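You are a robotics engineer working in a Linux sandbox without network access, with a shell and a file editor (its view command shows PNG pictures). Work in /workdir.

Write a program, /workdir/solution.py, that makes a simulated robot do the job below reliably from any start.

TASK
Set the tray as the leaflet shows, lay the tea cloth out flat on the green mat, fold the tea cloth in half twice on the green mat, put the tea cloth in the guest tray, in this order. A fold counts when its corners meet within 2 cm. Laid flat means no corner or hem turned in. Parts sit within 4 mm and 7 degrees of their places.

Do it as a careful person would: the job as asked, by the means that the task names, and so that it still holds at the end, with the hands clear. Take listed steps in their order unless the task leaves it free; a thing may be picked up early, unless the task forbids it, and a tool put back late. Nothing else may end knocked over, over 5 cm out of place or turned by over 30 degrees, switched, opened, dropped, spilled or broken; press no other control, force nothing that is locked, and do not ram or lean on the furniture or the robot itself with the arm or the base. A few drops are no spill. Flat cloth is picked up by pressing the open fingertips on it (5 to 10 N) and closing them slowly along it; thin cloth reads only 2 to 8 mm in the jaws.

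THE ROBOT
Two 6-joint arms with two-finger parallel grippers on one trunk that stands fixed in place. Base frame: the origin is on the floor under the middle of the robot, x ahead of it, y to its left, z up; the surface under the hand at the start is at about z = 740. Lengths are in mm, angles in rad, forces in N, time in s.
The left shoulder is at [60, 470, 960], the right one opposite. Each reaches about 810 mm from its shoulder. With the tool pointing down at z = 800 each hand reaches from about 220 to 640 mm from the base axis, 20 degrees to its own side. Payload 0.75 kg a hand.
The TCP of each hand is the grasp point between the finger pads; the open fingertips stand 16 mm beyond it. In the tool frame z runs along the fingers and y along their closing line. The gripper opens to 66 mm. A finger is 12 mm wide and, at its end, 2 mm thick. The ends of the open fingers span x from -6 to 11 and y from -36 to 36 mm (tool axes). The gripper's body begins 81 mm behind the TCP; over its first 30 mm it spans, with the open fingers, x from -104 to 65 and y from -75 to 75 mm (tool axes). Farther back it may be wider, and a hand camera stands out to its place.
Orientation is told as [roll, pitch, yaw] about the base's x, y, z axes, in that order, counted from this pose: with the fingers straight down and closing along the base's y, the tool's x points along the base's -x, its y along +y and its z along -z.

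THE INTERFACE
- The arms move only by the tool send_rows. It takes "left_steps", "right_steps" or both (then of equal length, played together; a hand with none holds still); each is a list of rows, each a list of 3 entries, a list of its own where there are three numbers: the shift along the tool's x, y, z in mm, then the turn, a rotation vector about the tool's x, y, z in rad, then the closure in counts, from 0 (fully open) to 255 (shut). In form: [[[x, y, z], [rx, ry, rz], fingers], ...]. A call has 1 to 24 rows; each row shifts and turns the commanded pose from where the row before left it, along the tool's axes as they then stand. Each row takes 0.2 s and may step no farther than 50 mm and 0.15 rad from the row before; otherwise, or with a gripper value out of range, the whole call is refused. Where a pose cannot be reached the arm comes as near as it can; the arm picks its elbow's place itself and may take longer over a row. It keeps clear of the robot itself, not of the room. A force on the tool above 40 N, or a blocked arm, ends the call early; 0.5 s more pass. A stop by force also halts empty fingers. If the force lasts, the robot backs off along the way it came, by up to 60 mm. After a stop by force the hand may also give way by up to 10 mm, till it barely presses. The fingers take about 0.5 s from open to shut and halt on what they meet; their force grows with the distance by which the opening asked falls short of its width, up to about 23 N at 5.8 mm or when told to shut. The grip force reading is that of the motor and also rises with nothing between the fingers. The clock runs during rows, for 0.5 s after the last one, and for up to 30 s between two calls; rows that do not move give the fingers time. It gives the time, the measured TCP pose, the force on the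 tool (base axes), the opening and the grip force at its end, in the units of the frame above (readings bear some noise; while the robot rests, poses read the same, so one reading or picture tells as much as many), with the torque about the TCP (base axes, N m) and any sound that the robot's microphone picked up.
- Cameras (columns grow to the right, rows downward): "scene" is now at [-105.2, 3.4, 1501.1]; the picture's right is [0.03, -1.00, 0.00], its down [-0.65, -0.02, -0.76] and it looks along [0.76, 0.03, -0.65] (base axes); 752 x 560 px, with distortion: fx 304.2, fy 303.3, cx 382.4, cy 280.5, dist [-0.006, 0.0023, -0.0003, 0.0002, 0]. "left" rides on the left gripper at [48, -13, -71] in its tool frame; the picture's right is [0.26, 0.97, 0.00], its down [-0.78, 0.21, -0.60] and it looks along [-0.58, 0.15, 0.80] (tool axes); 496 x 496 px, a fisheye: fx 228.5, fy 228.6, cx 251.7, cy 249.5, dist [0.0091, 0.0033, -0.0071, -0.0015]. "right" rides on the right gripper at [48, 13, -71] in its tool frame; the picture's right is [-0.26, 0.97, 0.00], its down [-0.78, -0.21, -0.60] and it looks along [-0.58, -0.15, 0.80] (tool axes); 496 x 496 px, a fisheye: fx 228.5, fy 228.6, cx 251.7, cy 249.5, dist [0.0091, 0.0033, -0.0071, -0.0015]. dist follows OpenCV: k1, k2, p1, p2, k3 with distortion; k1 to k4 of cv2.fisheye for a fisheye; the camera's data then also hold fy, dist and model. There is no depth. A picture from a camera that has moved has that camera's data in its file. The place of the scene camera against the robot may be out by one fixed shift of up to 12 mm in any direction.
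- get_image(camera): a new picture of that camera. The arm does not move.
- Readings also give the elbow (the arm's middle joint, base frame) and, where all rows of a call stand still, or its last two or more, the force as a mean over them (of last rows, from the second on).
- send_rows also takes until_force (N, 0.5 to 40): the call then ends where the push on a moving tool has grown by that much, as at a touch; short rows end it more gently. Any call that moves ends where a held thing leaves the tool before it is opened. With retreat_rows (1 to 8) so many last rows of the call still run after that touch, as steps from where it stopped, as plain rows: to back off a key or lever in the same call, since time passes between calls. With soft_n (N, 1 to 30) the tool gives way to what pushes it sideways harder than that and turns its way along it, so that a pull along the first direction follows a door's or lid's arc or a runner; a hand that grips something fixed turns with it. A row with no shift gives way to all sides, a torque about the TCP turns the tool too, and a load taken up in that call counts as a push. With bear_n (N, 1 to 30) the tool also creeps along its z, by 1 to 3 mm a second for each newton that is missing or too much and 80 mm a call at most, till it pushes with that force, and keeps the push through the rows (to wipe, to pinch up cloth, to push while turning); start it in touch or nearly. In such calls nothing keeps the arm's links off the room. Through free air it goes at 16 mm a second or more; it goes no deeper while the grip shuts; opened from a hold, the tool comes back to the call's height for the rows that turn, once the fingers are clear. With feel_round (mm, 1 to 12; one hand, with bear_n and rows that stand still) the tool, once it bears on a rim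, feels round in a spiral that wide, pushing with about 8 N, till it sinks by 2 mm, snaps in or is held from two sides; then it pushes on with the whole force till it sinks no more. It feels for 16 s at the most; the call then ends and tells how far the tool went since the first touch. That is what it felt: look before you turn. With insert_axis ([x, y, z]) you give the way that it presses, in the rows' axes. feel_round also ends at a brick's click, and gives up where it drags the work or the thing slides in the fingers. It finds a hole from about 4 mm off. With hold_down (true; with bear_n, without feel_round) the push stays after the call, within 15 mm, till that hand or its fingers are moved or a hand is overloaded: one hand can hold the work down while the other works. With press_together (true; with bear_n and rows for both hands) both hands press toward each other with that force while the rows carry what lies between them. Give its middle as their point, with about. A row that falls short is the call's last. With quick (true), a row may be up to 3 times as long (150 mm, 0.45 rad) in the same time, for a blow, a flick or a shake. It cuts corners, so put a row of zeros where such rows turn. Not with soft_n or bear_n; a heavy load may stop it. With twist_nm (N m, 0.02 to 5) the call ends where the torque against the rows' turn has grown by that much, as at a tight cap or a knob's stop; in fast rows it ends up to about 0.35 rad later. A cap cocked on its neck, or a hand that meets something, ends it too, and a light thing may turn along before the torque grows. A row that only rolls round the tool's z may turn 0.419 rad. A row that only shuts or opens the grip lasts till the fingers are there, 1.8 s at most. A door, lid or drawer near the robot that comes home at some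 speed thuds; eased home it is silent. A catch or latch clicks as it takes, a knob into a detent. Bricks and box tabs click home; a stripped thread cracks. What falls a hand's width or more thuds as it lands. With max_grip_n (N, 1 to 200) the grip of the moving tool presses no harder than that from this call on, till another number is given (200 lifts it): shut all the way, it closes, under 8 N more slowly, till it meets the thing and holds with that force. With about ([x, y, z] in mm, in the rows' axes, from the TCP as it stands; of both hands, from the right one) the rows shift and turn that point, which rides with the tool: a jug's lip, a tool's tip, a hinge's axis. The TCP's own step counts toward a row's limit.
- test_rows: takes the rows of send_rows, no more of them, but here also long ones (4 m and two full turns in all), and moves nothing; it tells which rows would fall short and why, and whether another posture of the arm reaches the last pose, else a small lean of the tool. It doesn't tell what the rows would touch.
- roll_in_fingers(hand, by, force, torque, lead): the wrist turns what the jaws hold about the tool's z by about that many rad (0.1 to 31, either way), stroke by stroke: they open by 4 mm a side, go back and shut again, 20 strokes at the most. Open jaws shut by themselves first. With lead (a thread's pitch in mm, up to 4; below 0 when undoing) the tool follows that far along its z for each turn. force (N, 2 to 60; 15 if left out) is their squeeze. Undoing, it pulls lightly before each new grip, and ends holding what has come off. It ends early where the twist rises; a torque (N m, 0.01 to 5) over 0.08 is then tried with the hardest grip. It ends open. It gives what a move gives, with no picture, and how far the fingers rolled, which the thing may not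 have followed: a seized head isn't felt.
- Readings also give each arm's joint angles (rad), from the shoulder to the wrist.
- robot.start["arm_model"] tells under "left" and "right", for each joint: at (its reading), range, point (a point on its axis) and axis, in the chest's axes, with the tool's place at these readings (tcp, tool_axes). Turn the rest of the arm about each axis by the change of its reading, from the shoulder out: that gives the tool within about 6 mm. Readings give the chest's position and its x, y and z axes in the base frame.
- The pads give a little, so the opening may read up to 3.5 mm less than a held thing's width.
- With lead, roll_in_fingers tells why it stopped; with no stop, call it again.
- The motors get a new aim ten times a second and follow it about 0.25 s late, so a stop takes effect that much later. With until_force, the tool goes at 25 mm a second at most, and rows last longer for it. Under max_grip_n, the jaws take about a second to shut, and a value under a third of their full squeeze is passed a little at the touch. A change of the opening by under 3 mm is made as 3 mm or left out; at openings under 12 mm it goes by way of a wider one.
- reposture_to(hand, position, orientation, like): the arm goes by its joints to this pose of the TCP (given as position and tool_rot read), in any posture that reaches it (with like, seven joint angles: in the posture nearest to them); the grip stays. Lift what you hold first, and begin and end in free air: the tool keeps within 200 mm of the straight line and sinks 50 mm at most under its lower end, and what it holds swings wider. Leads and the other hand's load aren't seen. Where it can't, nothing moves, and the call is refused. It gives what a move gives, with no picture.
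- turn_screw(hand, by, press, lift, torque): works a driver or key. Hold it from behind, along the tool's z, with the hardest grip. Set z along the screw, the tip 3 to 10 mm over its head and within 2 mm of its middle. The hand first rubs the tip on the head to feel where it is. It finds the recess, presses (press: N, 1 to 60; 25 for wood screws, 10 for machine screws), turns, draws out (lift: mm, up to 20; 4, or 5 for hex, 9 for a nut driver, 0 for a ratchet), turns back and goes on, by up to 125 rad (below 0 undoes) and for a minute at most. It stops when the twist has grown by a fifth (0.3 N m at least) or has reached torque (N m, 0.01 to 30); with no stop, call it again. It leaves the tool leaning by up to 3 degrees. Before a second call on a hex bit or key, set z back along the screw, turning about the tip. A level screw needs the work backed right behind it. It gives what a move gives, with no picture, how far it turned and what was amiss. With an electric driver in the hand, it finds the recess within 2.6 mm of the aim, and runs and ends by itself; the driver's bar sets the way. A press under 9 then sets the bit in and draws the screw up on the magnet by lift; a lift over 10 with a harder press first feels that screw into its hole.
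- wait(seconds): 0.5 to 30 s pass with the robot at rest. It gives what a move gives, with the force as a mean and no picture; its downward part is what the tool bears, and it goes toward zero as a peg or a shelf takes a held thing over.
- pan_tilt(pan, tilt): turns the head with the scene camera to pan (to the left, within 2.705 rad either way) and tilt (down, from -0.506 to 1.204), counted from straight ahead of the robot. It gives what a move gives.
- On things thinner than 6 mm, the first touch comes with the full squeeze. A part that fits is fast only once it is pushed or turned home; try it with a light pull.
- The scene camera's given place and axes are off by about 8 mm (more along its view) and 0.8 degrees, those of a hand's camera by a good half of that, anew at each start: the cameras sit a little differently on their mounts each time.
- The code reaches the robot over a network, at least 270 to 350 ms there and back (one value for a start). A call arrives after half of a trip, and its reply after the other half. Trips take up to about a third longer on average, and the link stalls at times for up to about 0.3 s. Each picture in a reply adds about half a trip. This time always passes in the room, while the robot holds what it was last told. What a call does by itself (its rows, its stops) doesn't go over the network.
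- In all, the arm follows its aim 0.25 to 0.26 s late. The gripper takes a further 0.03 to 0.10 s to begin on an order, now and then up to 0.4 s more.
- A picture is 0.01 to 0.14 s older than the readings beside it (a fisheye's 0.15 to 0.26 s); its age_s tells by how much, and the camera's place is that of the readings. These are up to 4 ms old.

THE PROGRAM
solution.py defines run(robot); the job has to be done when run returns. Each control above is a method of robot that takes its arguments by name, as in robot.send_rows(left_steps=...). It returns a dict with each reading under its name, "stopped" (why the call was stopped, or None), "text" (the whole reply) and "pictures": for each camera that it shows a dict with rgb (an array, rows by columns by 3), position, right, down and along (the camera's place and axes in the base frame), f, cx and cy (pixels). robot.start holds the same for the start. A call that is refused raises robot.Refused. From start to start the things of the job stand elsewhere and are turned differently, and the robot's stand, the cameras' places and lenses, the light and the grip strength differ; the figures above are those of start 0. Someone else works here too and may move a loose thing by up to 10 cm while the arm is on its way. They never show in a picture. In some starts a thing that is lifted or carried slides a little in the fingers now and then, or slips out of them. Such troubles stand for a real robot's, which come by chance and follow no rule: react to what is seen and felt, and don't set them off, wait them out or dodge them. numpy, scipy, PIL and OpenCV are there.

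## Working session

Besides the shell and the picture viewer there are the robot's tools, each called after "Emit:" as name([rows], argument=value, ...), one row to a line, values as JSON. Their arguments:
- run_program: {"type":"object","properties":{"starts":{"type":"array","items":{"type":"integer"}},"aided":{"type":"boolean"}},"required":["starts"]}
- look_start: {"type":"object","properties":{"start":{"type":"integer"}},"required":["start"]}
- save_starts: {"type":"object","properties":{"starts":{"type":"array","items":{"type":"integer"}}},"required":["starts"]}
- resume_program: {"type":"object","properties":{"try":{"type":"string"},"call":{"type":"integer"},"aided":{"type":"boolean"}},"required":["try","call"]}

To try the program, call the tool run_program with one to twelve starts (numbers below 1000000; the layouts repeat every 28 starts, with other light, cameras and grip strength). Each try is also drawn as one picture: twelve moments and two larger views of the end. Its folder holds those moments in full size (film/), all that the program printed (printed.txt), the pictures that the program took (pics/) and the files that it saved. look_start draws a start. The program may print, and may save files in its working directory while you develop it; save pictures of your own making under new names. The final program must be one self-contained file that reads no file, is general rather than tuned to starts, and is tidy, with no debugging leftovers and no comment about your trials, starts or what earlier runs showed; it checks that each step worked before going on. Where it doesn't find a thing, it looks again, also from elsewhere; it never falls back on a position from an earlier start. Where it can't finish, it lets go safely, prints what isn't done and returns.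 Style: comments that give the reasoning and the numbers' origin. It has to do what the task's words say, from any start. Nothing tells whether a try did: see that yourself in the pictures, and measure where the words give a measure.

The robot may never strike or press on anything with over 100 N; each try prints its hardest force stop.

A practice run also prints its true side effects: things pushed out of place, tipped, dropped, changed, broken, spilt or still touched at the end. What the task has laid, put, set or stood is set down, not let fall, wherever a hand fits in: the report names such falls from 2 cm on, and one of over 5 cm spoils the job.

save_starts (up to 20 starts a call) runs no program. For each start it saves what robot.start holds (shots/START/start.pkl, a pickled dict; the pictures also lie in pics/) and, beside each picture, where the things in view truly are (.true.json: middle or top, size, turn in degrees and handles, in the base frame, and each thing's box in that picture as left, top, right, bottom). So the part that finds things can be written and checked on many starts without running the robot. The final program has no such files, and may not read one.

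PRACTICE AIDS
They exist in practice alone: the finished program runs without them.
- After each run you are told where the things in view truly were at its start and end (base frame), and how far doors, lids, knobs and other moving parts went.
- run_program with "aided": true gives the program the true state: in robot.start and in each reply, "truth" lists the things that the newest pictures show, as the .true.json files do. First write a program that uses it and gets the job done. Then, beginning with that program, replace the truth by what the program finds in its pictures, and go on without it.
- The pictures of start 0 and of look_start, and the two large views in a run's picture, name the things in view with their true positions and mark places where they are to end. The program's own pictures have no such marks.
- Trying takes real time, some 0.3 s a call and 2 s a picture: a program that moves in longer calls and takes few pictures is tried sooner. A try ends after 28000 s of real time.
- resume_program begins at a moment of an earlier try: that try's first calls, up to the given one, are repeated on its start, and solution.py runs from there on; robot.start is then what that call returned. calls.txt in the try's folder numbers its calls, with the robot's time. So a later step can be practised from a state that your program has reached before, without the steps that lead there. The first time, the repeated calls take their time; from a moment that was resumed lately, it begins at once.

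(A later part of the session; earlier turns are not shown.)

```bash
cd /workdir; for s in 151 163 165; do echo "== $s"; grep -v SNAP runs/113_start$s/out.txt | cut -c1-260; done
```

```text
== 151
[28] layout 11 t 41.40
[30] SURVEY in t 48 area 0.28 box 165 183 0.32 791.00 [[330, 310, 750], [310, 142, 749], [444, 122, 745], [485, 295, 745]] [169, 178, 156, 135, 220, 232]
[30] > out_of_basket
[35] press ('l', 'x 1.4 y 0.6 z 0.3 roll 0.6 tilt 0 F 8 up -2')
[38] pinched [2.3] [[327.0, 312.0, 755.0], [311.0, 147.0, 779.0], [444.0, 122.0, 745.0], [485.0, 295.0, 745.0]]
[41] press ('l', 'x -8.0 y 2.2 z 6.3 roll 0.7 tilt 39 F 6 up -2')
[46] SURVEY out_of_basket t 96 area 0.54 box 248 283 0.55 787.00 [[258, 37, 741], [463, -118, 741], [448, 138, 762], [362, 218, 746]] [257, 117, 209, 256, 215, 351]
[46] > hang_and_lay True True {'left': [261.0, 35.0], 'right': [475.0, -116.0]}
[57] pinched [2.0, 2.6] [[263.0, 33.0, 779.0], [455.0, -109.0, 753.0], [448.0, 137.0, 762.0], [362.0, 217.0, 746.0]]
[59] STOP stopped in row 3 (left hand): the force on the tool changed by as much as was asked; the commanded pose now li
[70] SURVEY hang_and_lay t 158 area 0.72 box 284 267 0.74 781.00 [[282, 52, 743], [293, -194, 741], [532, -224, 741], [560, 49, 744]] [246, 274, 278, 241, 372, 361]
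[70] > hang_and_lay True True {'left': [565.0, 47.0], 'right': [284.0, 49.0]}
[81] pinched [2.0, 2.3] [[288.0, 51.0, 768.0], [293.0, -191.0, 741.0], [532.0, -226.0, 741.0], [535.0, 50.0, 741.0]]
[93] SURVEY hang_and_lay t 221 area 0.78 lack 7.8 0.81 769.00 [[279, -206, 748], [555, -213, 741], [563, 71, 742], [290, 67, 742]] [276, 273, 273, 284, 397, 386]
[99] > stroke {'left': ([552.0, 46.0], [22.0, 20.0]), 'right': ([334.0, -175.0], [-33.0, -29.0])}
[101] SURVEY stroke t 244 area 0.85 lack 5.1 0.87 759.00 [[271, -215, 755], [546, -217, 741], [585, 75, 743], [296, 70, 742]] [275, 289, 286, 295, 427, 381]
[106] > stroke {'left': ([316.0, 52.0], [-15.0, 9.0]), 'right': ([526.0, -206.0], [44.0, -4.0])}
[108] SURVEY stroke t 264 area 0.94 lack 1.2 0.97 758.00 [[292, -228, 744], [582, -208, 741], [575, 86, 746], [285, 73, 743]] [291, 290, 301, 294, 423, 409]
[114] > stroke {'left': ([563.0, 68.0], [10.0, -5.0]), 'right': ([313.0, -213.0], [-14.0, 5.0])}
[116] SURVEY stroke t 286 area 0.95 lack 1.2 0.97 756.00 [[280, -221, 744], [578, -217, 741], [585, 78, 743], [292, 78, 743]] [298, 293, 299, 295, 427, 411]
[116] > first_fold
[120] aim off [0.0, -0.7]
[123] press ('l', 'x -0.9 y 1.6 z 1.1 roll 0.7 tilt 0 F 8 up -2') ('r', 'x -1.1 y -2.3 z 2.1 roll -0.3 tilt 0 F 9 up 0')
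[128] press ('r', 'x 0.6 y -0.9 z 2.3 roll -0.4 tilt 0 F 8 up 1')
[131] pinched [2.0, 3.6] [[327.0, -231.0, 743.0], [547.0, -220.0, 741.0], [559.0, 76.0, 744.0], [316.0, 70.0, 743.0]]
[134] {'left': np.float64(-0.744905402539672), 'right': np.float64(8.799184417874727)}
[148] laid tips [[319, -58, 758], [291, -642, 987]] w [2.0, 31.7] C [[592, -159, 756], [582, -169, 746], [286, -179, 741], [300, -185, 746]] [14, 15, 293, 296] 773.00
[148] > second_fold
[155] spike seen [ 284.2 -152.3  757.2] true-seen [  9.6   4.  -16.2] [ 20.6  -3.  -13.2]
[155] > recover the hands would touch each other
[155] trying again: the hands would touch each other
[159] SURVEY recover t 394 area 0.51 box 319 157 0.53 761.00 [[587, -155, 753], [577, -165, 746], [281, -179, 741], [294, -184, 745]] [14, 14, 294, 296, 307, 284]
[159] > hang_and_lay True True {'left': [285.0, -185.0], 'right': [602.0, -161.0]}
[171] pinched [2.0, 3.0] [[583.0, -140.0, 764.0], [574.0, -150.0, 741.0], [280.0, -183.0, 742.0], [310.0, -176.0, 756.0]]
[187] SURVEY hang_and_lay t 471 area 0.42 box 160 296 0.42 777.00 [[275, -209, 755], [285, -183, 741], [346, -55, 741], [296, 68, 741]] [28, 133, 278, 142, 170, 251]
[187] > hang_and_lay True True {'left': [302.0, 59.0], 'right': [290.0, -215.0]}
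[200] pinched [2.0, 2.3] [[287.0, -203.0, 768.0], [299.0, -190.0, 759.0], [346.0, -55.0, 741.0], [293.0, 76.0, 757.0]]
[215] SURVEY hang_and_lay t 536 area 0.40 box 186 286 0.42 775.00 [[286, -211, 756], [308, -192, 741], [438, -100, 741], [272, 66, 741]] [29, 235, 277, 159, 188, 260]
[215] > hang_and_lay False True {'left': [276.0, 65.0], 'right': [470.0, -87.0]}
[224] pinched [2.3, 2.0] [[275.0, -206.0, 752.0], [304.0, -191.0, 741.0], [445.0, -85.0, 741.0], [273.0, 63.0, 758.0]]
[226] STOP stopped in row 5 (left hand): the force on the tool changed by as much as was asked; the commanded pose now li
[235] SURVEY hang_and_lay t 595 area 0.83 lack 5.9 0.82 773.00 [[326, 73, 747], [331, -222, 741], [543, -227, 741], [582, 56, 741]] [295, 286, 257, 212, 370, 375]
[235] Traceback (most recent call last):
  File "solution.py", line 2635, in go
    try: f(Rec(robot))
         ~^^^^^^^^^^^^
  File "solution.py", line 2769, in run
    J.fold_and_stow(); P('DONE',gaps(),local(J.tray,J.survey().place)-COMPARTMENT)
    ~~~~~~~~~~~~~~~^^
  File "solution.py", line 2555, in fold_and_stow
    self.second_fold(self.first_fold(self.spread()))
                                     ~~~~~~~~~~~^^
  File "solution.py", line 1903, in spread
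    shape = self.survey()
  File "solution.py", line 2665, in survey
    if _time.time()-T0>LIMIT: raise TimeoutError
                              ^^^^^^^^^^^^^^^^^^
TimeoutError

[235] real 1249.35
== 163
[29] layout 23 t 39.20
[31] survey {'drip bowl': ([7.0, -2.0, 0.0], 0), 'tea mug': ([11.0, -1.0, 0.0], 0), 'tea infuser': ([11.0, 2.0, 0.0], 0), 'mug lid': ([5.0, -1.0, 0.0], 0)}
[31] > relay t 46 left drip bowl
[31] > take t 46 left drip bowl
[34] measure drip bowl (1.0, 0.02) true [554.3  94.8 740. ] tilt 0 guess [ 7.3 -1.6  0. ] seen (array([-1.6,  0.5, -0. ]), 0) 53
[43] grip left 54.70 tilt 0.44 in hand [ 7.5 -0.3 11.5] part [554.3  93.8 740. ] 0
[43] > carry t 65 left drip bowl
[45] measure drip bowl (6.0, 0.02) true [554.3  93.8 740. ] tilt 0 guess [-1.4  1.6 -0.1] seen (array([ 1. ,  0.1, -1. ]), 1) 58
[47] grip left 54.70 tilt 0.43 in hand [ 6.2 -0.7 11.8] part [553.3  94.8 743. ] 0
[49] grip left 54.70 tilt 0.44 in hand [ 6.8 -0.1 12.7] part [ 400.5 -103.2  751. ] 1
[51] measure drip bowl (6.0, 0.02) true [ 400.5 -103.2  752.5] tilt 1 guess [-1.4  2.4 -0.2] seen (array([ 0.6,  0.4, -1.1]), 1) 55
[53] release left F [-1.3  3.9  0.2] off [ 1.5 -5.2  4. ] 1 775.00
[58] survey {'drip bowl': ([7.0, 0.0, 0.0], 0), 'tea mug': ([11.0, -0.0, 0.0], 0), 'tea infuser': ([12.0, 2.0, 0.0], 0), 'mug lid': ([4.0, -2.0, 0.0], 0)}
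[58] > seat t 88 drip bowl
[61] > take t 94 right drip bowl
[64] measure drip bowl (1.0, 0.02) true [ 401.5 -105.2  740. ] tilt 0 guess [6.5 0.3 0. ] seen (array([ 0.2, -0. , -0.6]), 0) 71
[70] grip right 55.10 tilt 0.00 in hand [-0.2  0.5 15.6] part [ 402.5 -104.1  740. ] 0
[70] > carry t 107 right drip bowl
[72] measure drip bowl (6.0, 0.02) true [ 402.5 -104.1  740. ] tilt 0 guess [-0.5 -1.1 -0.6] seen (array([-0.3, -0.2, -1. ]), 0) 71
[74] grip right 55.10 tilt 0.00 in hand [ 0.4  0.4 15.3] part [ 402.5 -104.1  748. ] 0
[77] grip right 55.10 tilt 0.01 in hand [ 1.4  1.  17. ] part [ 510.6 -446.5  893. ] 1
[79] measure drip bowl (6.0, 0.02) true [ 510.6 -446.5  894. ] tilt 1 guess [ 0.6 -1.  -0.1] seen (array([-0.9,  0.6,  3.5]), 1) 49
[87] grip right 55.10 tilt 0.01 in hand [ 0.9  1.5 18. ] part [ 515.6 -448.5  749. ] 4
[90] measure drip bowl (6.0, 0.2) true [ 513.6 -448.5  759.5] tilt 4 guess [-2.5 -0.9  0.5] seen (array([-0.7, -0.8,  0.6]), 8) 63
[90] > recover t 138 the drip bowl has tipped in the fingers
[90] trying again: the drip bowl has tipped in the fingers
[98] survey {'drip bowl': ([7.0, 0.0, 0.0], 0), 'tea mug': ([10.0, 0.0, 0.0], 0), 'tea infuser': ([12.0, 2.0, 0.0], 0), 'mug lid': ([5.0, -1.0, 0.0], 0)}
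[98] > seat t 162 drip bowl
[101] > take t 168 right drip bowl
[104] measure drip bowl (1.0, 0.02) true [ 407.5 -102.1  740. ] tilt 0 guess [6.5 0.1 0. ] seen (array([ 0.3, -0.2, -0.5]), 0) 71
[110] grip right 54.30 tilt 0.00 in hand [ 0.3  1.  12.6] part [ 406.4 -101.1  740. ] 0
[110] > carry t 182 right drip bowl
[112] measure drip bowl (6.0, 0.02) true [ 406.4 -101.1  740. ] tilt 0 guess [ 0.7 -0.6 -0.6] seen (array([ 0.2, -0.4, -1. ]), 0) 71
[114] grip right 54.30 tilt 0.00 in hand [ 0.3  0.3 12.7] part [ 406.5 -102.1  747. ] 0
[117] grip right 54.00 tilt 0.01 in hand [ 2.4  0.3 15. ] part [ 512.6 -447.5  895. ] 1
[119] measure drip bowl (6.0, 0.02) true [ 513.6 -447.5  896.5] tilt 1 guess [ 1.4 -0.4  0.5] seen (array([-1.8,  1.1,  3.6]), 1) 52
[126] release right F [-2.5  0.   4.4] off [-3.1  0.3  0. ] 0 776.00
[130] measure drip bowl (5.0, 0.05) true [ 512.6 -448.5  746. ] tilt 0 guess [ 2.7 -0.4  0. ] seen (array([ 0.5, -0.4, -0.1]), 1) 64
[132] survey {'drip bowl': ([1.0, -0.0, 0.0], 0), 'tea mug': ([11.0, -0.0, 0.0], 0), 'tea infuser': ([12.0, 2.0, 0.0], 0), 'mug lid': ([5.0, -1.0, 0.0], 0)}
[132] > relay t 219 left tea mug
[132] > take t 219 left tea mug
[135] measure tea mug (1.0, 0.02) true [647.5 221.4 740. ] tilt 0 guess [10.5 -0.4  0. ] seen (array([-0.4,  0.7, -1.3]), 1) 61
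[139] > recover t 232 a finger has met the tea mug's rim
[139] trying again: a finger has met the tea mug's rim
[144] survey {'drip bowl': ([1.0, -0.0, 0.0], 0), 'tea mug': ([11.0, -1.0, 0.0], 0), 'tea infuser': ([12.0, 2.0, 0.0], 0), 'mug lid': ([4.0, -2.0, 0.0], 0)}
[144] > relay t 241 left tea mug
[144] > take t 241 left tea mug
[147] measure tea mug (1.0, 0.02) true [647.5 221.4 740. ] tilt 0 guess [11.2 -0.7  0. ] seen (array([-0.7,  0.9, -1.3]), 1) 56
[153] > recover t 256 a finger has met the tea mug's rim
[153] trying again: a finger has met the tea mug's rim
[158] survey {'drip bowl': ([1.0, -0.0, 0.0], 0), 'tea mug': ([11.0, -0.0, 0.0], 0), 'tea infuser': ([12.0, 2.0, 0.0], 0), 'mug lid': ([4.0, -2.0, 0.0], 0)}
[158] > relay t 265 left tea mug
[158] > take t 265 left tea mug
[161] measure tea mug (1.0, 0.02) true [647.5 221.4 740. ] tilt 0 guess [10.5 -0.4  0. ] seen (array([-0.1,  0.7, -1.4]), 1) 60
[167] > recover t 280 a finger has met the tea mug's rim
[167] trying again: a finger has met the tea mug's rim
[172] survey {'drip bowl': ([1.0, -0.0, 0.0], 0), 'tea mug': ([11.0, -0.0, 0.0], 0), 'tea infuser': ([12.0, 2.0, 0.0], 0), 'mug lid': ([4.0, -0.0, 0.0], 0)}
[172] > relay t 289 left tea mug
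[172] > take t 289 left tea mug
[175] measure tea mug (1.0, 0.02) true [647.5 221.4 740. ] tilt 0 guess [10.5 -0.4  0. ] seen (array([-0.3,  0.7, -1.4]), 1) 61
[184] grip left 54.50 tilt 0.39 in hand [14.8 -0.9 42.6] part [648.5 220.4 740. ] 0
[184] > carry t 307 left tea mug
[186] measure tea mug (6.0, 0.02) true [648.5 220.4 740. ] tilt 0 guess [-1.4  1.5 -1.4] seen (array([ 0.1,  1.7, -1.1]), 0) 68
[188] grip left 54.50 tilt 0.36 in hand [14.6 -0.4 42.8] part [643.5 223.3 740. ] 1
[191] grip left 54.50 tilt 0.39 in hand [15.2 -0.3 42.5] part [ 400.5 -104.2  752. ] 0
[193] measure tea mug (6.0, 0.02) true [ 400.5 -104.2  752.5] tilt 0 guess [-0.4  1.2 -1.6] seen (array([ 1.4,  0.5, -1.1]), 0) 61
[195] release left F [ 2.7 -5.5  1.6] off [-0.6 -1.2  0. ] 1 815.00
[200] survey {'drip bowl': ([1.0, -0.0, 0.0], 0), 'tea mug': ([8.0, -0.0, 0.0], 0), 'tea infuser': ([12.0, 2.0, 0.0], 0), 'mug lid': ([4.0, -2.0, 0.0], 0)}
[200] > seat t 333 tea mug
[203] > take t 339 right tea mug
[206] measure tea mug (1.0, 0.02) true [ 399.4 -101.2  740. ] tilt 0 guess [ 8.1 -0.3  0. ] seen (array([-0.2,  0. , -1.1]), 1) 59
[213] grip right 55.30 tilt 0.00 in hand [-1.7  0.3 48.2] part [ 398.4 -100.2  740. ] 0
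[213] > carry t 354 right tea mug
[215] measure tea mug (6.0, 0.02) true [ 398.4 -100.2  740. ] tilt 0 guess [ 0.1 -0.2 -1.1] seen (array([ 0.4,  0.6, -1.2]), 0) 71
[217] grip right 55.30 tilt 0.02 in hand [-1.8 -0.3 47.7] part [ 396.5 -102.2  744. ] 1
[220] grip right 55.30 tilt 0.02 in hand [-0.1  0.9 49.4] part [ 516.1 -541.5  765. ] 0
[222] measure tea mug (6.0, 0.02) true [ 517.1 -542.5  765.5] tilt 0 guess [ 0.7 -0.2 -0.3] seen (array([ 0.2, -0.3, -1. ]), 0) 62
[229] release right F [-0.2 -1.   1. ] off [1.  1.5 0. ] 1 821.00
[233] measure tea mug (5.0, 0.05) true [ 516.2 -545.5  746. ] tilt 0 guess [-0.6 -0.9  0. ] seen (array([ 0.5, -0.4, -1.8]), 1) 65
[235] survey {'drip bowl': ([0.0, -1.0, 0.0], 0), 'tea mug': ([0.0, -0.0, 0.0], 0), 'tea infuser': ([12.0, 2.0, 0.0], 0), 'mug lid': ([4.0, -2.0, 0.0], 0)}
[235] > relay t 383 left tea infuser
[235] > take t 383 left tea infuser
[238] measure tea infuser (1.0, 0.02) true [454.9 316.2 740. ] tilt 0 guess [11.8  2.3  0. ] seen (array([ 0.5,  1.4, -0.8]), 0) 66
[245] grip left 54.50 tilt 0.42 in hand [20.2 -1.2 34.4] part [455.9 315.2 740. ] 1
[245] > carry t 399 left tea infuser
[247] measure tea infuser (6.0, 0.02) true [455.9 315.2 740.5] tilt 1 guess [-0.6  1.1 -1.4] seen (array([ 1.8,  1.2, -1.9]), 0) 58
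[249] grip left 54.50 tilt 0.42 in hand [19.9 -1.3 35.2] part [456.9 315.2 749. ] 1
[252] grip left 54.50 tilt 0.43 in hand [20.1 -0.3 38.2] part [ 399.5 -102.2  751. ] 2
[254] measure tea infuser (6.0, 0.02) true [ 399.5 -102.2  752. ] tilt 2 guess [-0.8  1.9  1.6] seen (array([-1. ,  1.6, -0.8]), 1) 72
[256] release left F [ 1.7 -4.8  6.7] off [ 2.5 -4.1  0. ] 1 790.00
[261] survey {'drip bowl': ([0.0, -1.0, 0.0], 0), 'tea mug': ([0.0, -0.0, 0.0], 0), 'tea infuser': ([7.0, -1.0, 0.0], 0), 'mug lid': ([5.0, -1.0, 0.0], 0)}
[261] > seat t 425 tea infuser
[264] > take t 431 right tea infuser
[267] measure tea infuser (1.0, 0.02) true [ 402.5 -105.1  740. ] tilt 0 guess [ 6.7 -0.9  0. ] seen (array([ 0.1,  0.5, -0.7]), 0) 72
[274] grip right 55.30 tilt 0.01 in hand [-0.1  0.5 38.1] part [ 403.5 -106.1  740. ] 0
[274] > carry t 445 right tea infuser
[276] measure tea infuser (6.0, 0.02) true [ 403.5 -105.1  740. ] tilt 0 guess [ 0.8 -1.  -0.6] seen (array([ 0.7, -0.1, -1.5]), 0) 72
[278] grip right 55.30 tilt 0.01 in hand [-0.4  1.  37.8] part [ 403.5 -107.1  746. ] 0
[281] grip right 54.70 tilt 0.01 in hand [ 0.4  2.  40.2] part [ 517.1 -543.5  831. ] 0
[283] measure tea infuser (6.0, 0.02) true [ 517.1 -543.5  831. ] tilt 0 guess [ 0.9 -2.1  1.5] seen (array([-0.1, -0.6,  0.6]), 0) 72
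[291] release right F [-1.3 -0.2  5.6] off [-0.4  0.3  0. ] 1 830.00
[295] measure tea infuser (5.0, 0.05) true [ 516.2 -545.5  780. ] tilt 0 guess [ 0.5 -0.6  0. ] seen (array([ 0.4, -0.5, -0.5]), 0) 72
[297] survey {'drip bowl': ([-1.0, -1.0, 0.0], 0), 'tea mug': ([1.0, -1.0, 0.0], 0), 'tea infuser': ([0.0, -1.0, 0.0], 0), 'mug lid': ([4.0, -2.0, 0.0], 0)}
[297] > relay t 477 left mug lid
[297] > take t 477 left mug lid
[301] measure mug lid (1.0, 0.02) true [652.2 100.4 740. ] tilt 0 guess [ 4.4 -1.7  0. ] seen (array([-1. ,  1.4, -0.9]), 0) 53
[310] grip left 14.80 tilt 0.77 in hand [15.7 -0.6  8. ] part [652.2 100.4 740. ] 0
[310] > carry t 497 left mug lid
[312] measure mug lid (6.0, 0.02) true [652.2 100.4 740. ] tilt 0 guess [-1.   1.4 -1.2] seen None 26
[314] grip left 14.80 tilt 0.76 in hand [15.3 -0.4  8.5] part [650.2 101.4 741. ] 1
[316] grip left 14.80 tilt 0.77 in hand [16.  -0.7  8. ] part [ 400.5 -103.2  757. ] 0
[318] measure mug lid (6.0, 0.02) true [ 400.5 -103.2  758. ] tilt 0 guess [-1.   1.3 -1.4] seen None 7
[320] release left F [-0.8  3.7  1. ] off [ 2.5 -3.1  6. ] 0 774.00
[325] survey {'drip bowl': ([-1.0, -1.0, 0.0], 0), 'tea mug': ([1.0, -1.0, 0.0], 0), 'tea infuser': ([0.0, -1.0, 0.0], 0), 'mug lid': ([4.0, -1.0, 0.0], 0)}
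[325] > seat t 521 mug lid
[328] > take t 526 right mug lid
[331] measure mug lid (1.0, 0.02) true [ 402.5 -103.1  740. ] tilt 0 guess [ 4.4 -0.9  0. ] seen (array([-1.7, -0.9,  0.6]), 0) 65
[336] grip right 14.60 tilt 0.01 in hand [ 0.3  0.6 16.3] part [ 401.5 -102.2  740. ] 0
[336] > carry t 538 right mug lid
[338] measure mug lid (6.0, 0.02) true [ 401.5 -102.2  740. ] tilt 0 guess [-0.8 -1.7  0.6] seen (array([-1.1, -1.1, -1.3]), 0) 47
[340] grip right 14.60 tilt 0.01 in hand [ 0.3  0.5 16.7] part [ 401.5 -102.2  747. ] 0
[343] grip right 14.60 tilt 0.00 in hand [ 1.9  1.  17.5] part [ 515.2 -545.5  837. ] 1
[345] measure mug lid (6.0, 0.02) true [ 516.2 -545.5  837.5] tilt 1 guess [-1.2 -1.1  1.4] seen (array([-0.8, -0.1, -2.2]), 0) 46
[351] release right F [0.8 0.1 0.1] off [2.9 1.2 0. ] 0 851.00
[355] measure mug lid (5.0, 0.05) true [ 518.2 -544.5  822. ] tilt 0 guess [-1.5 -1.4  1. ] seen (array([-0.1,  0.2, -0.7]), 1) 67
[358] SET 566.30 {'drip bowl': ([-1.5, 0.9, 0.0], 0), 'tea mug': ([0.5, 0.9, 0.0], 0), 'tea infuser': ([0.4, 1.5, 0.0], 0), 'mug lid': ([1.5, 1.4, -1.0], 0)} []
[360] SURVEY in t 568 area 0.28 box 166 180 0.33 791.00 [[276, 155, 750], [290, -14, 749], [425, -7, 745], [431, 171, 745]] [170, 178, 156, 135, 220, 233]
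[360] > out_of_basket
[365] press ('l', 'x 1.4 y -0.8 z 0.7 roll -0.2 tilt 0 F 6 up -2')
[368] pinched [3.2] [[274.0, 156.0, 751.0], [294.0, -6.0, 805.0], [424.0, -7.0, 745.0], [430.0, 171.0, 746.0]]
[371] press ('l', 'x -6.4 y 0.9 z 5.6 roll 1.0 tilt 41 F 4 up -2')
[376] SURVEY out_of_basket t 613 area 0.45 box 242 232 0.45 803.00 [[249, 22, 753], [409, -188, 741], [439, 15, 761], [347, 127, 745]] [264, 145, 144, 205, 190, 321]
[376] > draw_out True
[384] pinched [8.9] [[250.0, 22.0, 753.0], [400.0, -180.0, 778.0], [439.0, 15.0, 761.0], [347.0, 127.0, 745.0]]
[390] SURVEY draw_out t 650 area 0.58 box 309 252 0.58 784.00 [[245, -145, 741], [453, -346, 743], [464, -89, 744], [380, 30, 745]] [289, 146, 221, 257, 226, 383]
[393] > make_room (np.float64(-368.06268986350284), np.float64(-26.06268986350284)) [366.   82.    0.1]
[395] SURVEY room t 668 area 0.58 box 310 241 0.59 784.00 [[245, -145, 741], [453, -346, 743], [464, -89, 744], [386, 9, 782]] [289, 125, 209, 257, 226, 361]
[395] > hang_and_lay True True {'left': [251.0, -144.0], 'right': [462.0, -342.0]}
[408] pinched [2.3, 2.3] [[259.0, -131.0, 745.0], [454.0, -340.0, 763.0], [464.0, -89.0, 745.0], [386.0, 9.0, 779.0]]
[421] SURVEY hang_and_lay t 738 area 0.78 lack 7.8 0.84 768.00 [[250, -38, 741], [277, -321, 741], [522, -335, 741], [539, -37, 743]] [284, 298, 289, 245, 403, 386]
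[421] > hang_and_lay True True {'left': [258.0, -43.0], 'right': [282.0, -315.0]}
[435] pinched [1.7, 3.0] [[269.0, -50.0, 757.0], [285.0, -311.0, 762.0], [522.0, -335.0, 741.0], [539.0, -37.0, 743.0]]
[450] SURVEY hang_and_lay t 803 area 0.75 lack 9.0 0.80 774.00 [[288, -54, 743], [283, -330, 741], [490, -374, 741], [555, -88, 743]] [276, 293, 269, 212, 378, 364]
[450] > hang_and_lay True True {'left': [305.0, -58.0], 'right': [289.0, -326.0]}
[462] pinched [2.3, 3.6] [[302.0, -42.0, 761.0], [279.0, -319.0, 757.0], [483.0, -374.0, 741.0], [545.0, -88.0, 743.0]]
[475] SURVEY hang_and_lay t 872 area 0.73 box 288 291 0.78 768.00 [[223, -48, 741], [280, -308, 741], [486, -322, 741], [506, -27, 743]] [266, 296, 284, 206, 380, 361]
[475] Traceback (most recent call last):
  File "solution.py", line 2635, in go
    try: f(Rec(robot))
         ~^^^^^^^^^^^^
  File "solution.py", line 2769, in run
    J.fold_and_stow(); P('DONE',gaps(),local(J.tray,J.survey().place)-COMPARTMENT)
    ~~~~~~~~~~~~~~~^^
  File "solution.py", line 2555, in fold_and_stow
    self.second_fold(self.first_fold(self.spread()))
                                     ~~~~~~~~~~~^^
  File "solution.py", line 1903, in spread
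    shape = self.survey()
  File "solution.py", line 2665, in survey
    if _time.time()-T0>LIMIT: raise TimeoutError
                              ^^^^^^^^^^^^^^^^^^
TimeoutError

[475] real 1264.06
== 165
[28] layout 25 t 40.70
[30] SURVEY in t 47 area 0.29 box 166 183 0.32 791.00 [[271, 238, 750], [278, 68, 749], [413, 70, 745], [426, 248, 745]] [170, 178, 155, 135, 220, 233]
[30] > out_of_basket
[35] press ('l', 'x 0.7 y -0.9 z -0.2 roll -0.1 tilt 0 F 6 up -2')
[38] pinched [2.5] [[267.0, 240.0, 756.0], [274.0, 73.0, 787.0], [413.0, 70.0, 745.0], [426.0, 247.0, 745.0]]
[41] press ('l', 'x -6.0 y 0.2 z 4.1 roll 0.1 tilt 37 F 5 up -2')
[46] SURVEY out_of_basket t 103 area 0.63 box 271 282 0.63 783.00 [[190, -38, 739], [440, -168, 741], [442, 61, 744], [329, 167, 746]] [282, 155, 248, 229, 271, 353]
[46] > hang_and_lay True True {'left': [216.0, -6.0], 'right': [445.0, -169.0]}
[56] pinched [2.4, 2.7] [[200.0, -18.0, 769.0], [443.0, -164.0, 771.0], [438.0, 60.0, 743.0], [330.0, 167.0, 746.0]]
[68] STOP stopped in row 5 (right hand): the force on the tool passed its limit at 45 N (the readings are from after the
[68] > recover a move was stopped in row 5 (right hand): the force on the tool passed its limit at 45 N (the readings are from after the stop)
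[68] trying again: a move was stopped in row 5 (right hand): the force on the tool passed its limit at 45 N (the readings are from after the stop)
[72] SURVEY recover t 171 area 0.85 lack 5.0 0.88 765.00 [[251, 11, 741], [242, -242, 744], [528, -286, 745], [532, 14, 744]] [253, 300, 281, 289, 406, 387]
[72] > hang_and_lay True True {'left': [540.0, 17.0], 'right': [257.0, 13.0]}
[84] pinched [2.4, 2.0] [[257.0, 5.0, 765.0], [253.0, -251.0, 762.0], [537.0, -281.0, 744.0], [510.0, 12.0, 748.0]]
[99] SURVEY hang_and_lay t 242 area 0.93 lack 3.0 0.96 756.00 [[267, -256, 745], [562, -257, 741], [553, 40, 741], [257, 13, 743]] [295, 297, 269, 297, 412, 407]
[104] > stroke {'left': ([542.0, 24.0], [6.0, 6.0]), 'right': ([305.0, -236.0], [-18.0, -22.0])}
[107] SURVEY stroke t 264 area 0.96 lack 1.2 0.99 749.00 [[257, -269, 741], [557, -259, 741], [554, 39, 741], [256, 18, 742]] [300, 299, 287, 298, 428, 409]
[114] > stroke {'left': ([278.0, 5.0], [-7.0, 11.0]), 'right': ([541.0, -242.0], [9.0, -6.0])}
[116] SURVEY stroke t 287 area 0.98 lack 0.4 1.00 749.00 [[263, -265, 741], [562, -253, 741], [550, 46, 742], [250, 31, 743]] [299, 300, 296, 299, 423, 422]
[116] > first_fold
[120] aim off [0.9, -1.1]
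[125] press ('l', 'x 0.5 y 2.2 z 0.8 roll 0.4 tilt 0 F 8 up -0') ('r', 'x -0.9 y 0.0 z 2.0 roll -0.1 tilt 0 F 5 up 4')
[130] press ('l', 'x -0.2 y 1.7 z 0.9 roll 0.3 tilt 0 F 6 up -6')
[133] pinched [2.4, 2.0] [[287.0, -262.0, 741.0], [530.0, -256.0, 741.0], [521.0, 46.0, 741.0], [286.0, 34.0, 743.0]]
[136] {'left': np.float64(-0.5502849923801705), 'right': np.float64(-6.765393801915124)}
[149] laid tips [[321, -62, 760], [291, -640, 987]] w [2.2, 31.9] C [[605, -176, 743], [605, -171, 741], [304, -188, 741], [309, -181, 745]] [5, 9, 296, 301] 772.00
[149] > second_fold
[156] spike seen [ 303.8 -171.7  744. ] true-seen [ 0.5  0.7 -2. ] [6.5 3.7 7. ]
[160] shut tips [[347, -97, 855], [327, -162, 758]] w [2.2, 3.4] C [[599, -178, 743], [599, -173, 741], [300, -164, 750], [309, -168, 754]] [5, 10, 290, 299] 866.00
[168] foot goal [450.  -83.8  -1.6] seen [464.9 -80.9  -1.7] -1.65 true [[450, -158, 744], [451, -153, 741], [275, -159, 900], [282, -149, 897]] [5, 12, 168, 176]
[172] down tips [[457, -20, 759], [431, -127, 752]] w [2.4, 2.5] C [[450, -157, 749], [450, -154, 741], [432, -155, 762], [437, -145, 757]] [3, 11, 18, 18] 775.00
[177] half tips [[458, 13, 861], [431, -128, 752]] w [61.2, 2.5] C [[450, -158, 749], [449, -155, 741], [431, -157, 760], [437, -146, 757]] [3, 13, 18, 18] 775.00
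[183] SURVEY second_fold t 463 area 0.26 box 166 156 0.29 760.00 [[454, -161, 745], [453, -157, 741], [464, -154, 755], [473, -148, 741]] [4, 11, 23, 11, 12, 22]
[183] packet [411.4 -78.6  -0.1] (array([166.7, 156.3]), 1.0424142381389314) in tray [ 290.8 -139.9] [453.6  35.9]
[183] > slide_packet
[192] SURVEY slide_packet t 497 area 0.27 box 167 163 0.29 760.00 [[449, -34, 745], [445, -35, 741], [441, -24, 752], [435, -13, 741]] [4, 13, 25, 12, 13, 24]
[192] packet [374.8 -83.9   1.5] (array([168. , 163.7]), 1.0860532304061425) in tray [278.7 -94. ] [450.6  74.9]
[192] > into_tray
[198] press ('r', 'x 1.4 y -1.2 z 1.8 roll 5.7 tilt 6 F 11 up 1')
[204] stowed tips [[286, 637, 987], [308, -500, 760]] w [61.2, 3.4] C [[390, -360, 752], [387, -359, 747], [374, -352, 762], [363, -343, 761]] [3, 14, 32, 15] 779.00
[208] SURVEY into_tray t 535 area 0.24 box 156 160 0.27 776.00 [[393, -361, 751], [390, -361, 747], [377, -353, 762], [366, -345, 761]] [3, 14, 31, 15, 18, 29]
[208] packet [ 340.4 -441.1    1.8] (array([156.9, 160.7]), 0.9759173948776702) in tray [-81.2 -70.5] [ 93.6 106.5]
[208] > slide_packet
[216] SURVEY slide_packet t 555 area 0.26 box 162 170 0.28 768.00 [[419, -378, 751], [416, -377, 747], [412, -371, 756], [397, -358, 747]] [3, 20, 30, 7, 10, 27]
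[216] packet [ 355.3 -447.4    1.6] (array([162.1, 171. ]), 1.0472499034841027) in tray [-83.4 -79.7] [86.7 85.4]
[218] SURVEY slide_packet t 558 area 0.26 box 162 171 0.28 768.00 [[419, -378, 751], [416, -377, 747], [412, -371, 756], [397, -358, 747]] [3, 20, 30, 7, 10, 27]
[218] DONE [3, 20, 30, 7, 10, 27] [-5.3 -0.1]
[218] real 1205.67
```

```bash
cd /workdir; grep -n "def tool_axes" -A12 src/10_geometry.py; sed -n 150,336p src/40_arms.py; grep -h "shut tips\|foot goal\|spike seen" runs/113_start1{40,59,61,55}/out.txt | cut -c1-250
```

```text
76:def tool_axes(yaw, tilt=0.0, toward=None):
77-    """Tool axes: fingers down, the hand camera looking along yaw, then the fingers
78-    swung by tilt toward the bearing `toward` (yaw itself if left out)."""
79-    toward = yaw if toward is None else toward
80-    swing = turn(tilt * np.array([np.sin(toward), -np.cos(toward), 0.0]))
81-    return swing @ about_z(yaw) @ np.diag([-1.0, 1.0, -1.0])
82-
83-
84-def yaw_of(axes):
85-    return bearing(axes[:, 1]) - np.pi / 2
86-
87-
88-def left_of(v):
        pace = np.ones(int(np.ceil(length / speed)))
        if length > 8:
            pace = np.r_[0.5, pace[1:], 0.55, 0.25]
        shares = np.cumsum(pace) / pace.sum()
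        tracks = {hand: self._track(hand, path, lengths[hand], shares) for hand, path in paths.items()}
        rows = np.r_[0, np.cumsum(np.max([self._parts(hand, track, spin) for hand, track in tracks.items()], 0))]
        shares = np.interp(np.arange(rows[-1]) + 1, rows, np.r_[0, shares])
        tracks = {hand: resampled(track, np.arange(rows[-1]) + 1, rows) for hand, track in tracks.items()}
        aims, leans = {}, {}
        for hand, track in tracks.items():
            closures = [self.closure[hand] if opening is None else
                        self.counts(np.interp(share, (0, 1), np.broadcast_to(opening, 2))) for share in shares]
            before = self.q[hand]
            lean = np.clip((self.aim[hand] + sag(hand, before) - before) / FRICTION, -1, 1)
            aims[hand], sure = [], np.zeros(6)
            for q, closure in zip(track, closures):
                lean = np.clip(lean + (q - before) / TAKE_UP, -1, 1)
                sure = np.where((q - before) * lean >= 0, sure + abs(q - before), 0)
                aims[hand].append((q - sag(hand, q) + lean * FRICTION, closure))
                before = q
            leans[hand] = lean, sure > 2 * TAKE_UP
        gaps = [hands_apart([self.pose(hand, tracks[hand][i] if hand in tracks else None) for hand in HANDS])
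                for i in range(len(shares))]
        if min(gaps) < min(-6.0, gaps[0] - 1):      # the model is some 15 mm too fat
            raise Crowded()
        stopped = self._send(aims, **options)
        if free and not stopped:
            # What a joint still lacks is a steady error of the aim; later moves make up for it.
            for hand, (lean, moved) in leans.items():
                resting = self.q[hand] - sag(hand, self.q[hand]) + lean * FRICTION
                self.aim[hand] = np.where(moved, resting, self.aim[hand])
        return stopped

    def centre(self, targets, offset=np.zeros(3), within=0.7):
        """Bring the fingertips, or a point at that offset from them in the tool's axes, over
        {hand: (x, y)}. Only the arm's foot and the wrist turn: they have little friction."""
        def spot(hand, q):
            position, axes = self.calibration.tool(hand, q)
            return (position + axes @ (TIP + offset))[:2]

        for _ in range(4):
            aims = {}
            for hand, target in targets.items():
                here = spot(hand, self.q[hand])
                if norm(target[:2] - here) > within:
                    joints = np.eye(6)[[0, 4]]
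                    levers = np.array([spot(hand, self.q[hand] + 1e-3 * j) - here for j in joints]) / 1e-3
                    change = np.linalg.solve(levers.T, target[:2] - here) @ joints
                    aims[hand] = [(self.aim[hand] + np.clip(1.1 * change, -0.03, 0.03), self.closure[hand])]
            if not aims:
                break
            self._send(aims)

    @staticmethod
    def counts(opening):
        return int(round(255 * (1 - np.clip(opening / FULL_OPEN, 0, 1))))

    def grip(self, hands, openings, **options):
        """Rows that stand still and take the fingers through these openings (mm)."""
        self._send({hand: [(self.aim[hand], self.counts(w)) for w in openings] for hand in hands}, **options)

    def glide(self, hands, openings):
        """The same at an even 0.2 s a row: a slight roll to and fro keeps rows from waiting."""
        roll = np.array([0, 0, 0, 0, 0, 0.002])
        aims = {hand: self.aim[hand] for hand in hands}
        self._send({hand: [(aims[hand] + i % 2 * roll, self.counts(w)) for i, w in enumerate(openings)] for hand in hands})

    def press(self, hands, force):
        """With the fingertips on something, shift their aim until they push with about that force.
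        Returns how far each aim was raised."""
        raised = dict.fromkeys(hands, 0.0)
        for _ in range(5):
            aims = {}
            for hand in hands:
                step = np.clip((self.force[hand][2] - force) / STIFFNESS, -4, 3)
                position, axes = forward(hand, self.aim[hand])[:2]
                aim = inverse(hand, position + step * UP, axes)
                if abs(step) > 1.2 and aim is not None:
                    aims[hand] = [(aim, self.closure[hand])]
                    raised[hand] += step
            if not aims:
                break
            self._send(aims)
        return raised

    def reaches(self, hand, pose):
        """Whether the pose leaves every joint room for corrections."""
        q = self.joints(hand, pose)
        if q is None or (q < JOINT_LOW + 0.09 * self.spare).any() or (q > JOINT_HIGH - 0.06 * self.spare).any():
            return False
        wrist = forward(hand, q)[3]
        return wrist[0] > TRUNK_FRONT or abs(wrist[1]) > TRUNK_SIDE

    def swung(self, hand, point, axes, least=0.0, most=1.3):
        """A pose at point: these axes with the fingers swung away from the shoulder (close by,
        toward it) just as far as the reach needs. None if there is none."""
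        outward = bearing(point - SHOULDER[hand])
        for tilt in sorted(np.arange(least - 0.6, most + 1e-6, 0.03), key=lambda tilt: abs(tilt - least)):
            pose = np.array(point, float), turn(tilt * np.array([np.sin(outward), -np.cos(outward), 0])) @ axes
            if self.reaches(hand, pose):
                return pose
        return None

    def unwound(self, hand, point, axes, wrist):
        """The same, rolled about the fingers as far as keeps the last joint, now near `wrist`, off its stop."""
        for roll in np.arange(0, 1.3, 0.1):
            pose = self.swung(hand, point, axes @ about_z(-np.sign(wrist) * roll))
            if pose and abs(wrist + wrap(self.joints(hand, pose)[5] - wrist)) < 2.7:
                return pose
        return None

    def reaching(self, hand, point, yaw=None, least=0.0, most=1.0):
        """The same from upright fingers."""
        yaw = bearing(point - SHOULDER[hand]) if yaw is None else yaw
        return self.swung(hand, point, tool_axes(yaw), least, most)

    def shift(self, hands, ways, speed):
        """Move hands through the offsets ways(tool axes) from where they are, as far as they reach."""
        paths = {}
        for hand in hands:
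            point, axes = self.pose(hand)
            path = [self.swung(hand, point + way, axes) for way in ways(axes)]
            if any(path):
                paths[hand] = [pose for pose in path if pose]
        if paths:
            self.move(paths, speed)

    def parked(self, hand):
        """Beside the table's middle, where the hand hides nothing from the scene camera."""
        return np.array([290.0, 640.0 * SIDE[hand], 985.0]), tool_axes(0.0)

    def park(self, hands=HANDS):
        paths = {}
        for hand in hands:
            position, axes = self.pose(hand)
            # Up first: at 900 the fingertips clear all that stands on the table.
            rise = self.swung(hand, at(position, 900.0), axes) if position[2] < 880 else None
            paths[hand] = ([rise] if rise else []) + [self.parked(hand)]
        # Hands that are in each other's way go one by one; where rising would meet, straight out.
        for order in ([hands], [hands[:1], hands[1:]], [hands[1:], hands[:1]]):
            for first in (0, -1):
                try:
                    for group in filter(None, order):
                        self.move({hand: paths[hand][first:] for hand in group}, spin=True)
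                    return
                except Crowded:
                    pass
        raise Crowded()


def calibrate(arms):
    """Find mat and tray, and fit the errors of arms and cameras."""
    arms.park()
    for pan, tilt in ((0.0, 0.85), (0.0, 0.7), (0.25, 0.95), (-0.25, 0.95)):
        arms.robot.pan_tilt(pan=pan, tilt=tilt)
        arms.robot.wait(seconds=0.5)
        scene = arms.look("scene")
        mat, tray = find_mat_and_tray(scene)
        if mat is not None and tray is not None:
            break
    else:
        raise Trouble("the green mat or the guest tray was not found")
    calibration = arms.calibration = Calibration(mat, tray)
    views = {"scene": [scene], "left": [], "right": []}
    # Each hand looks at the edges from places and turns that move every joint. Entries:
    # x from the mat's middle, y from it toward the hand's side, height, yaw inward, tilt.
    near_mat = [(-160, 40, 980, 0.2, 0.0), (-60, 20, 900, 0.9, 0.4), (-150, 0, 890, -0.1, 0.0)]
    aside = [(-130, 290, 960, 0.5, 0.0), (0, 270, 900, 0.8, 0.0), (-140, 250, 900, 0.0, 0.35)]
    for first in HANDS:
        for stations in zip(near_mat, aside):
            poses = {}
            for hand in HANDS:
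                x, y, z, yaw, tilt = stations[hand != first]
                point = at(mat[:2] + [x, y * SIDE[hand]], z)
                point[0] = np.clip(point[0], 280, 430)      # short of the leaflet
                poses[hand] = arms.reaching(hand, point, -yaw * SIDE[hand], tilt)
            arms.move({hand: pose for hand, pose in poses.items() if pose})
            arms.grip(HANDS, [FULL_OPEN])
            for hand in HANDS:
                views[hand].append(arms.look(hand))
    for series in views.values():
        calibration.balance(series)
        for view in series:
            calibration.add(view, ["mat", "tray"] + ["fingers"] * (view.name in HANDS))
    fitted = calibration.solve()
    for hand in HANDS:
        if fitted.get((hand, "mat"), 0) < 200 or fitted.get((hand, "fingers"), 0) < 100:
[140] spike seen [ 332.3 -158.3  744. ] true-seen [ 2.7  0.2 -3. ] [9.7 0.2 6. ]
[144] shut tips [[372, -85, 854], [356, -146, 761]] w [2.2, 3.1] C [[634, -159, 748], [631, -155, 741], [337, -144, 742], [344, -149, 750]] [5, 9, 290, 294] 864.00
[152] foot goal [450.  -72.7  -1.6] seen [469.2 -66.   -1.6] -1.58 true [[464, -141, 748], [462, -137, 741], [272, -149, 882], [280, -138, 887]] [4, 14, 184, 190]
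[162] spike seen [ 330.7 -171.   744. ] true-seen [-1.2  0.1  1. ] [3.8 6.1 8. ]
[166] shut tips [[367, -93, 853], [355, -160, 760]] w [2.3, 2.3] C [[628, -170, 746], [623, -164, 741], [329, -164, 751], [336, -168, 758]] [8, 8, 292, 294] 863.00
[174] foot goal [450.  -82.   -1.6] seen [461.2 -88.1  -1.7] -1.66 true [[457, -164, 746], [454, -157, 741], [277, -161, 898], [285, -150, 898]] [8, 14, 173, 177]
[150] spike seen [ 335.2 -173.   744. ] true-seen [ 0.8  0.4 -3. ] [5.8 3.4 7. ]
[154] shut tips [[373, -97, 854], [358, -159, 760]] w [2.2, 2.5] C [[636, -168, 748], [632, -164, 746], [335, -158, 746], [343, -167, 753]] [6, 12, 293, 297] 863.00
[162] foot goal [450.  -82.   -1.6] seen [466.8 -79.3  -1.6] -1.60 true [[465, -157, 748], [461, -152, 746], [274, -159, 893], [283, -149, 892]] [6, 13, 182, 187]
[132] spike seen [ 310.8 -178.8  750.3] true-seen [-4.1 -1.5  2.7] [ 3.9 -1.5  6.7]
[136] shut tips [[348, -96, 856], [333, -167, 764]] w [2.2, 2.5] C [[605, -167, 745], [602, -164, 741], [306, -171, 760], [313, -175, 761]] [4, 8, 292, 296] 865.00
[144] foot goal [450.  -82.   -1.6] seen [463.  -83.8  -1.6] -1.61 true [[456, -160, 745], [454, -157, 741], [274, -155, 901], [283, -150, 897]] [4, 10, 173, 180]
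```

```bash
cd /workdir; cat t63.py; python3 t63.py 113_start161:177,185,202 113_start159:189,198,215 113_start163:421,450,475 113_start151:148,159 113_start140:167 2>&1 | tail -3
```

```text
from tools import *
import sys
ims=[]
for a in sys.argv[1:]:
  run,idx=a.split(':'); V,c,S=views(run+'/'); m=next(w.truth['green mat']['top'][:2] for w in V.values() if 'green mat' in w.truth)
  for i in eval(idx+','):
    v=V[i]; p=S.Plan(v,c.value['mat'][:2],400,742,1.5); im=up(p.image,.8); n=im.shape[0]-1
    C=np.array(v.truth['tea cloth']['own_corners']); C[:,:2]=S.world(c.value['mat'],C[:,:2]-m)
    for k,q in enumerate(C):
        w=v.on_plane(v.project(q),742); r,cc=(w[:2]-p.origin)/1.5; cv2.circle(im,(int(n-cc),int(n-r)),4,[(255,0,0),(255,255,0),(0,255,255),(255,0,255)][k],1)
    cv2.putText(im,run[-3:]+' %d'%i,(5,15),0,.5,(255,255,0),1); ims.append(im)
sheet(ims,6,'a')
```

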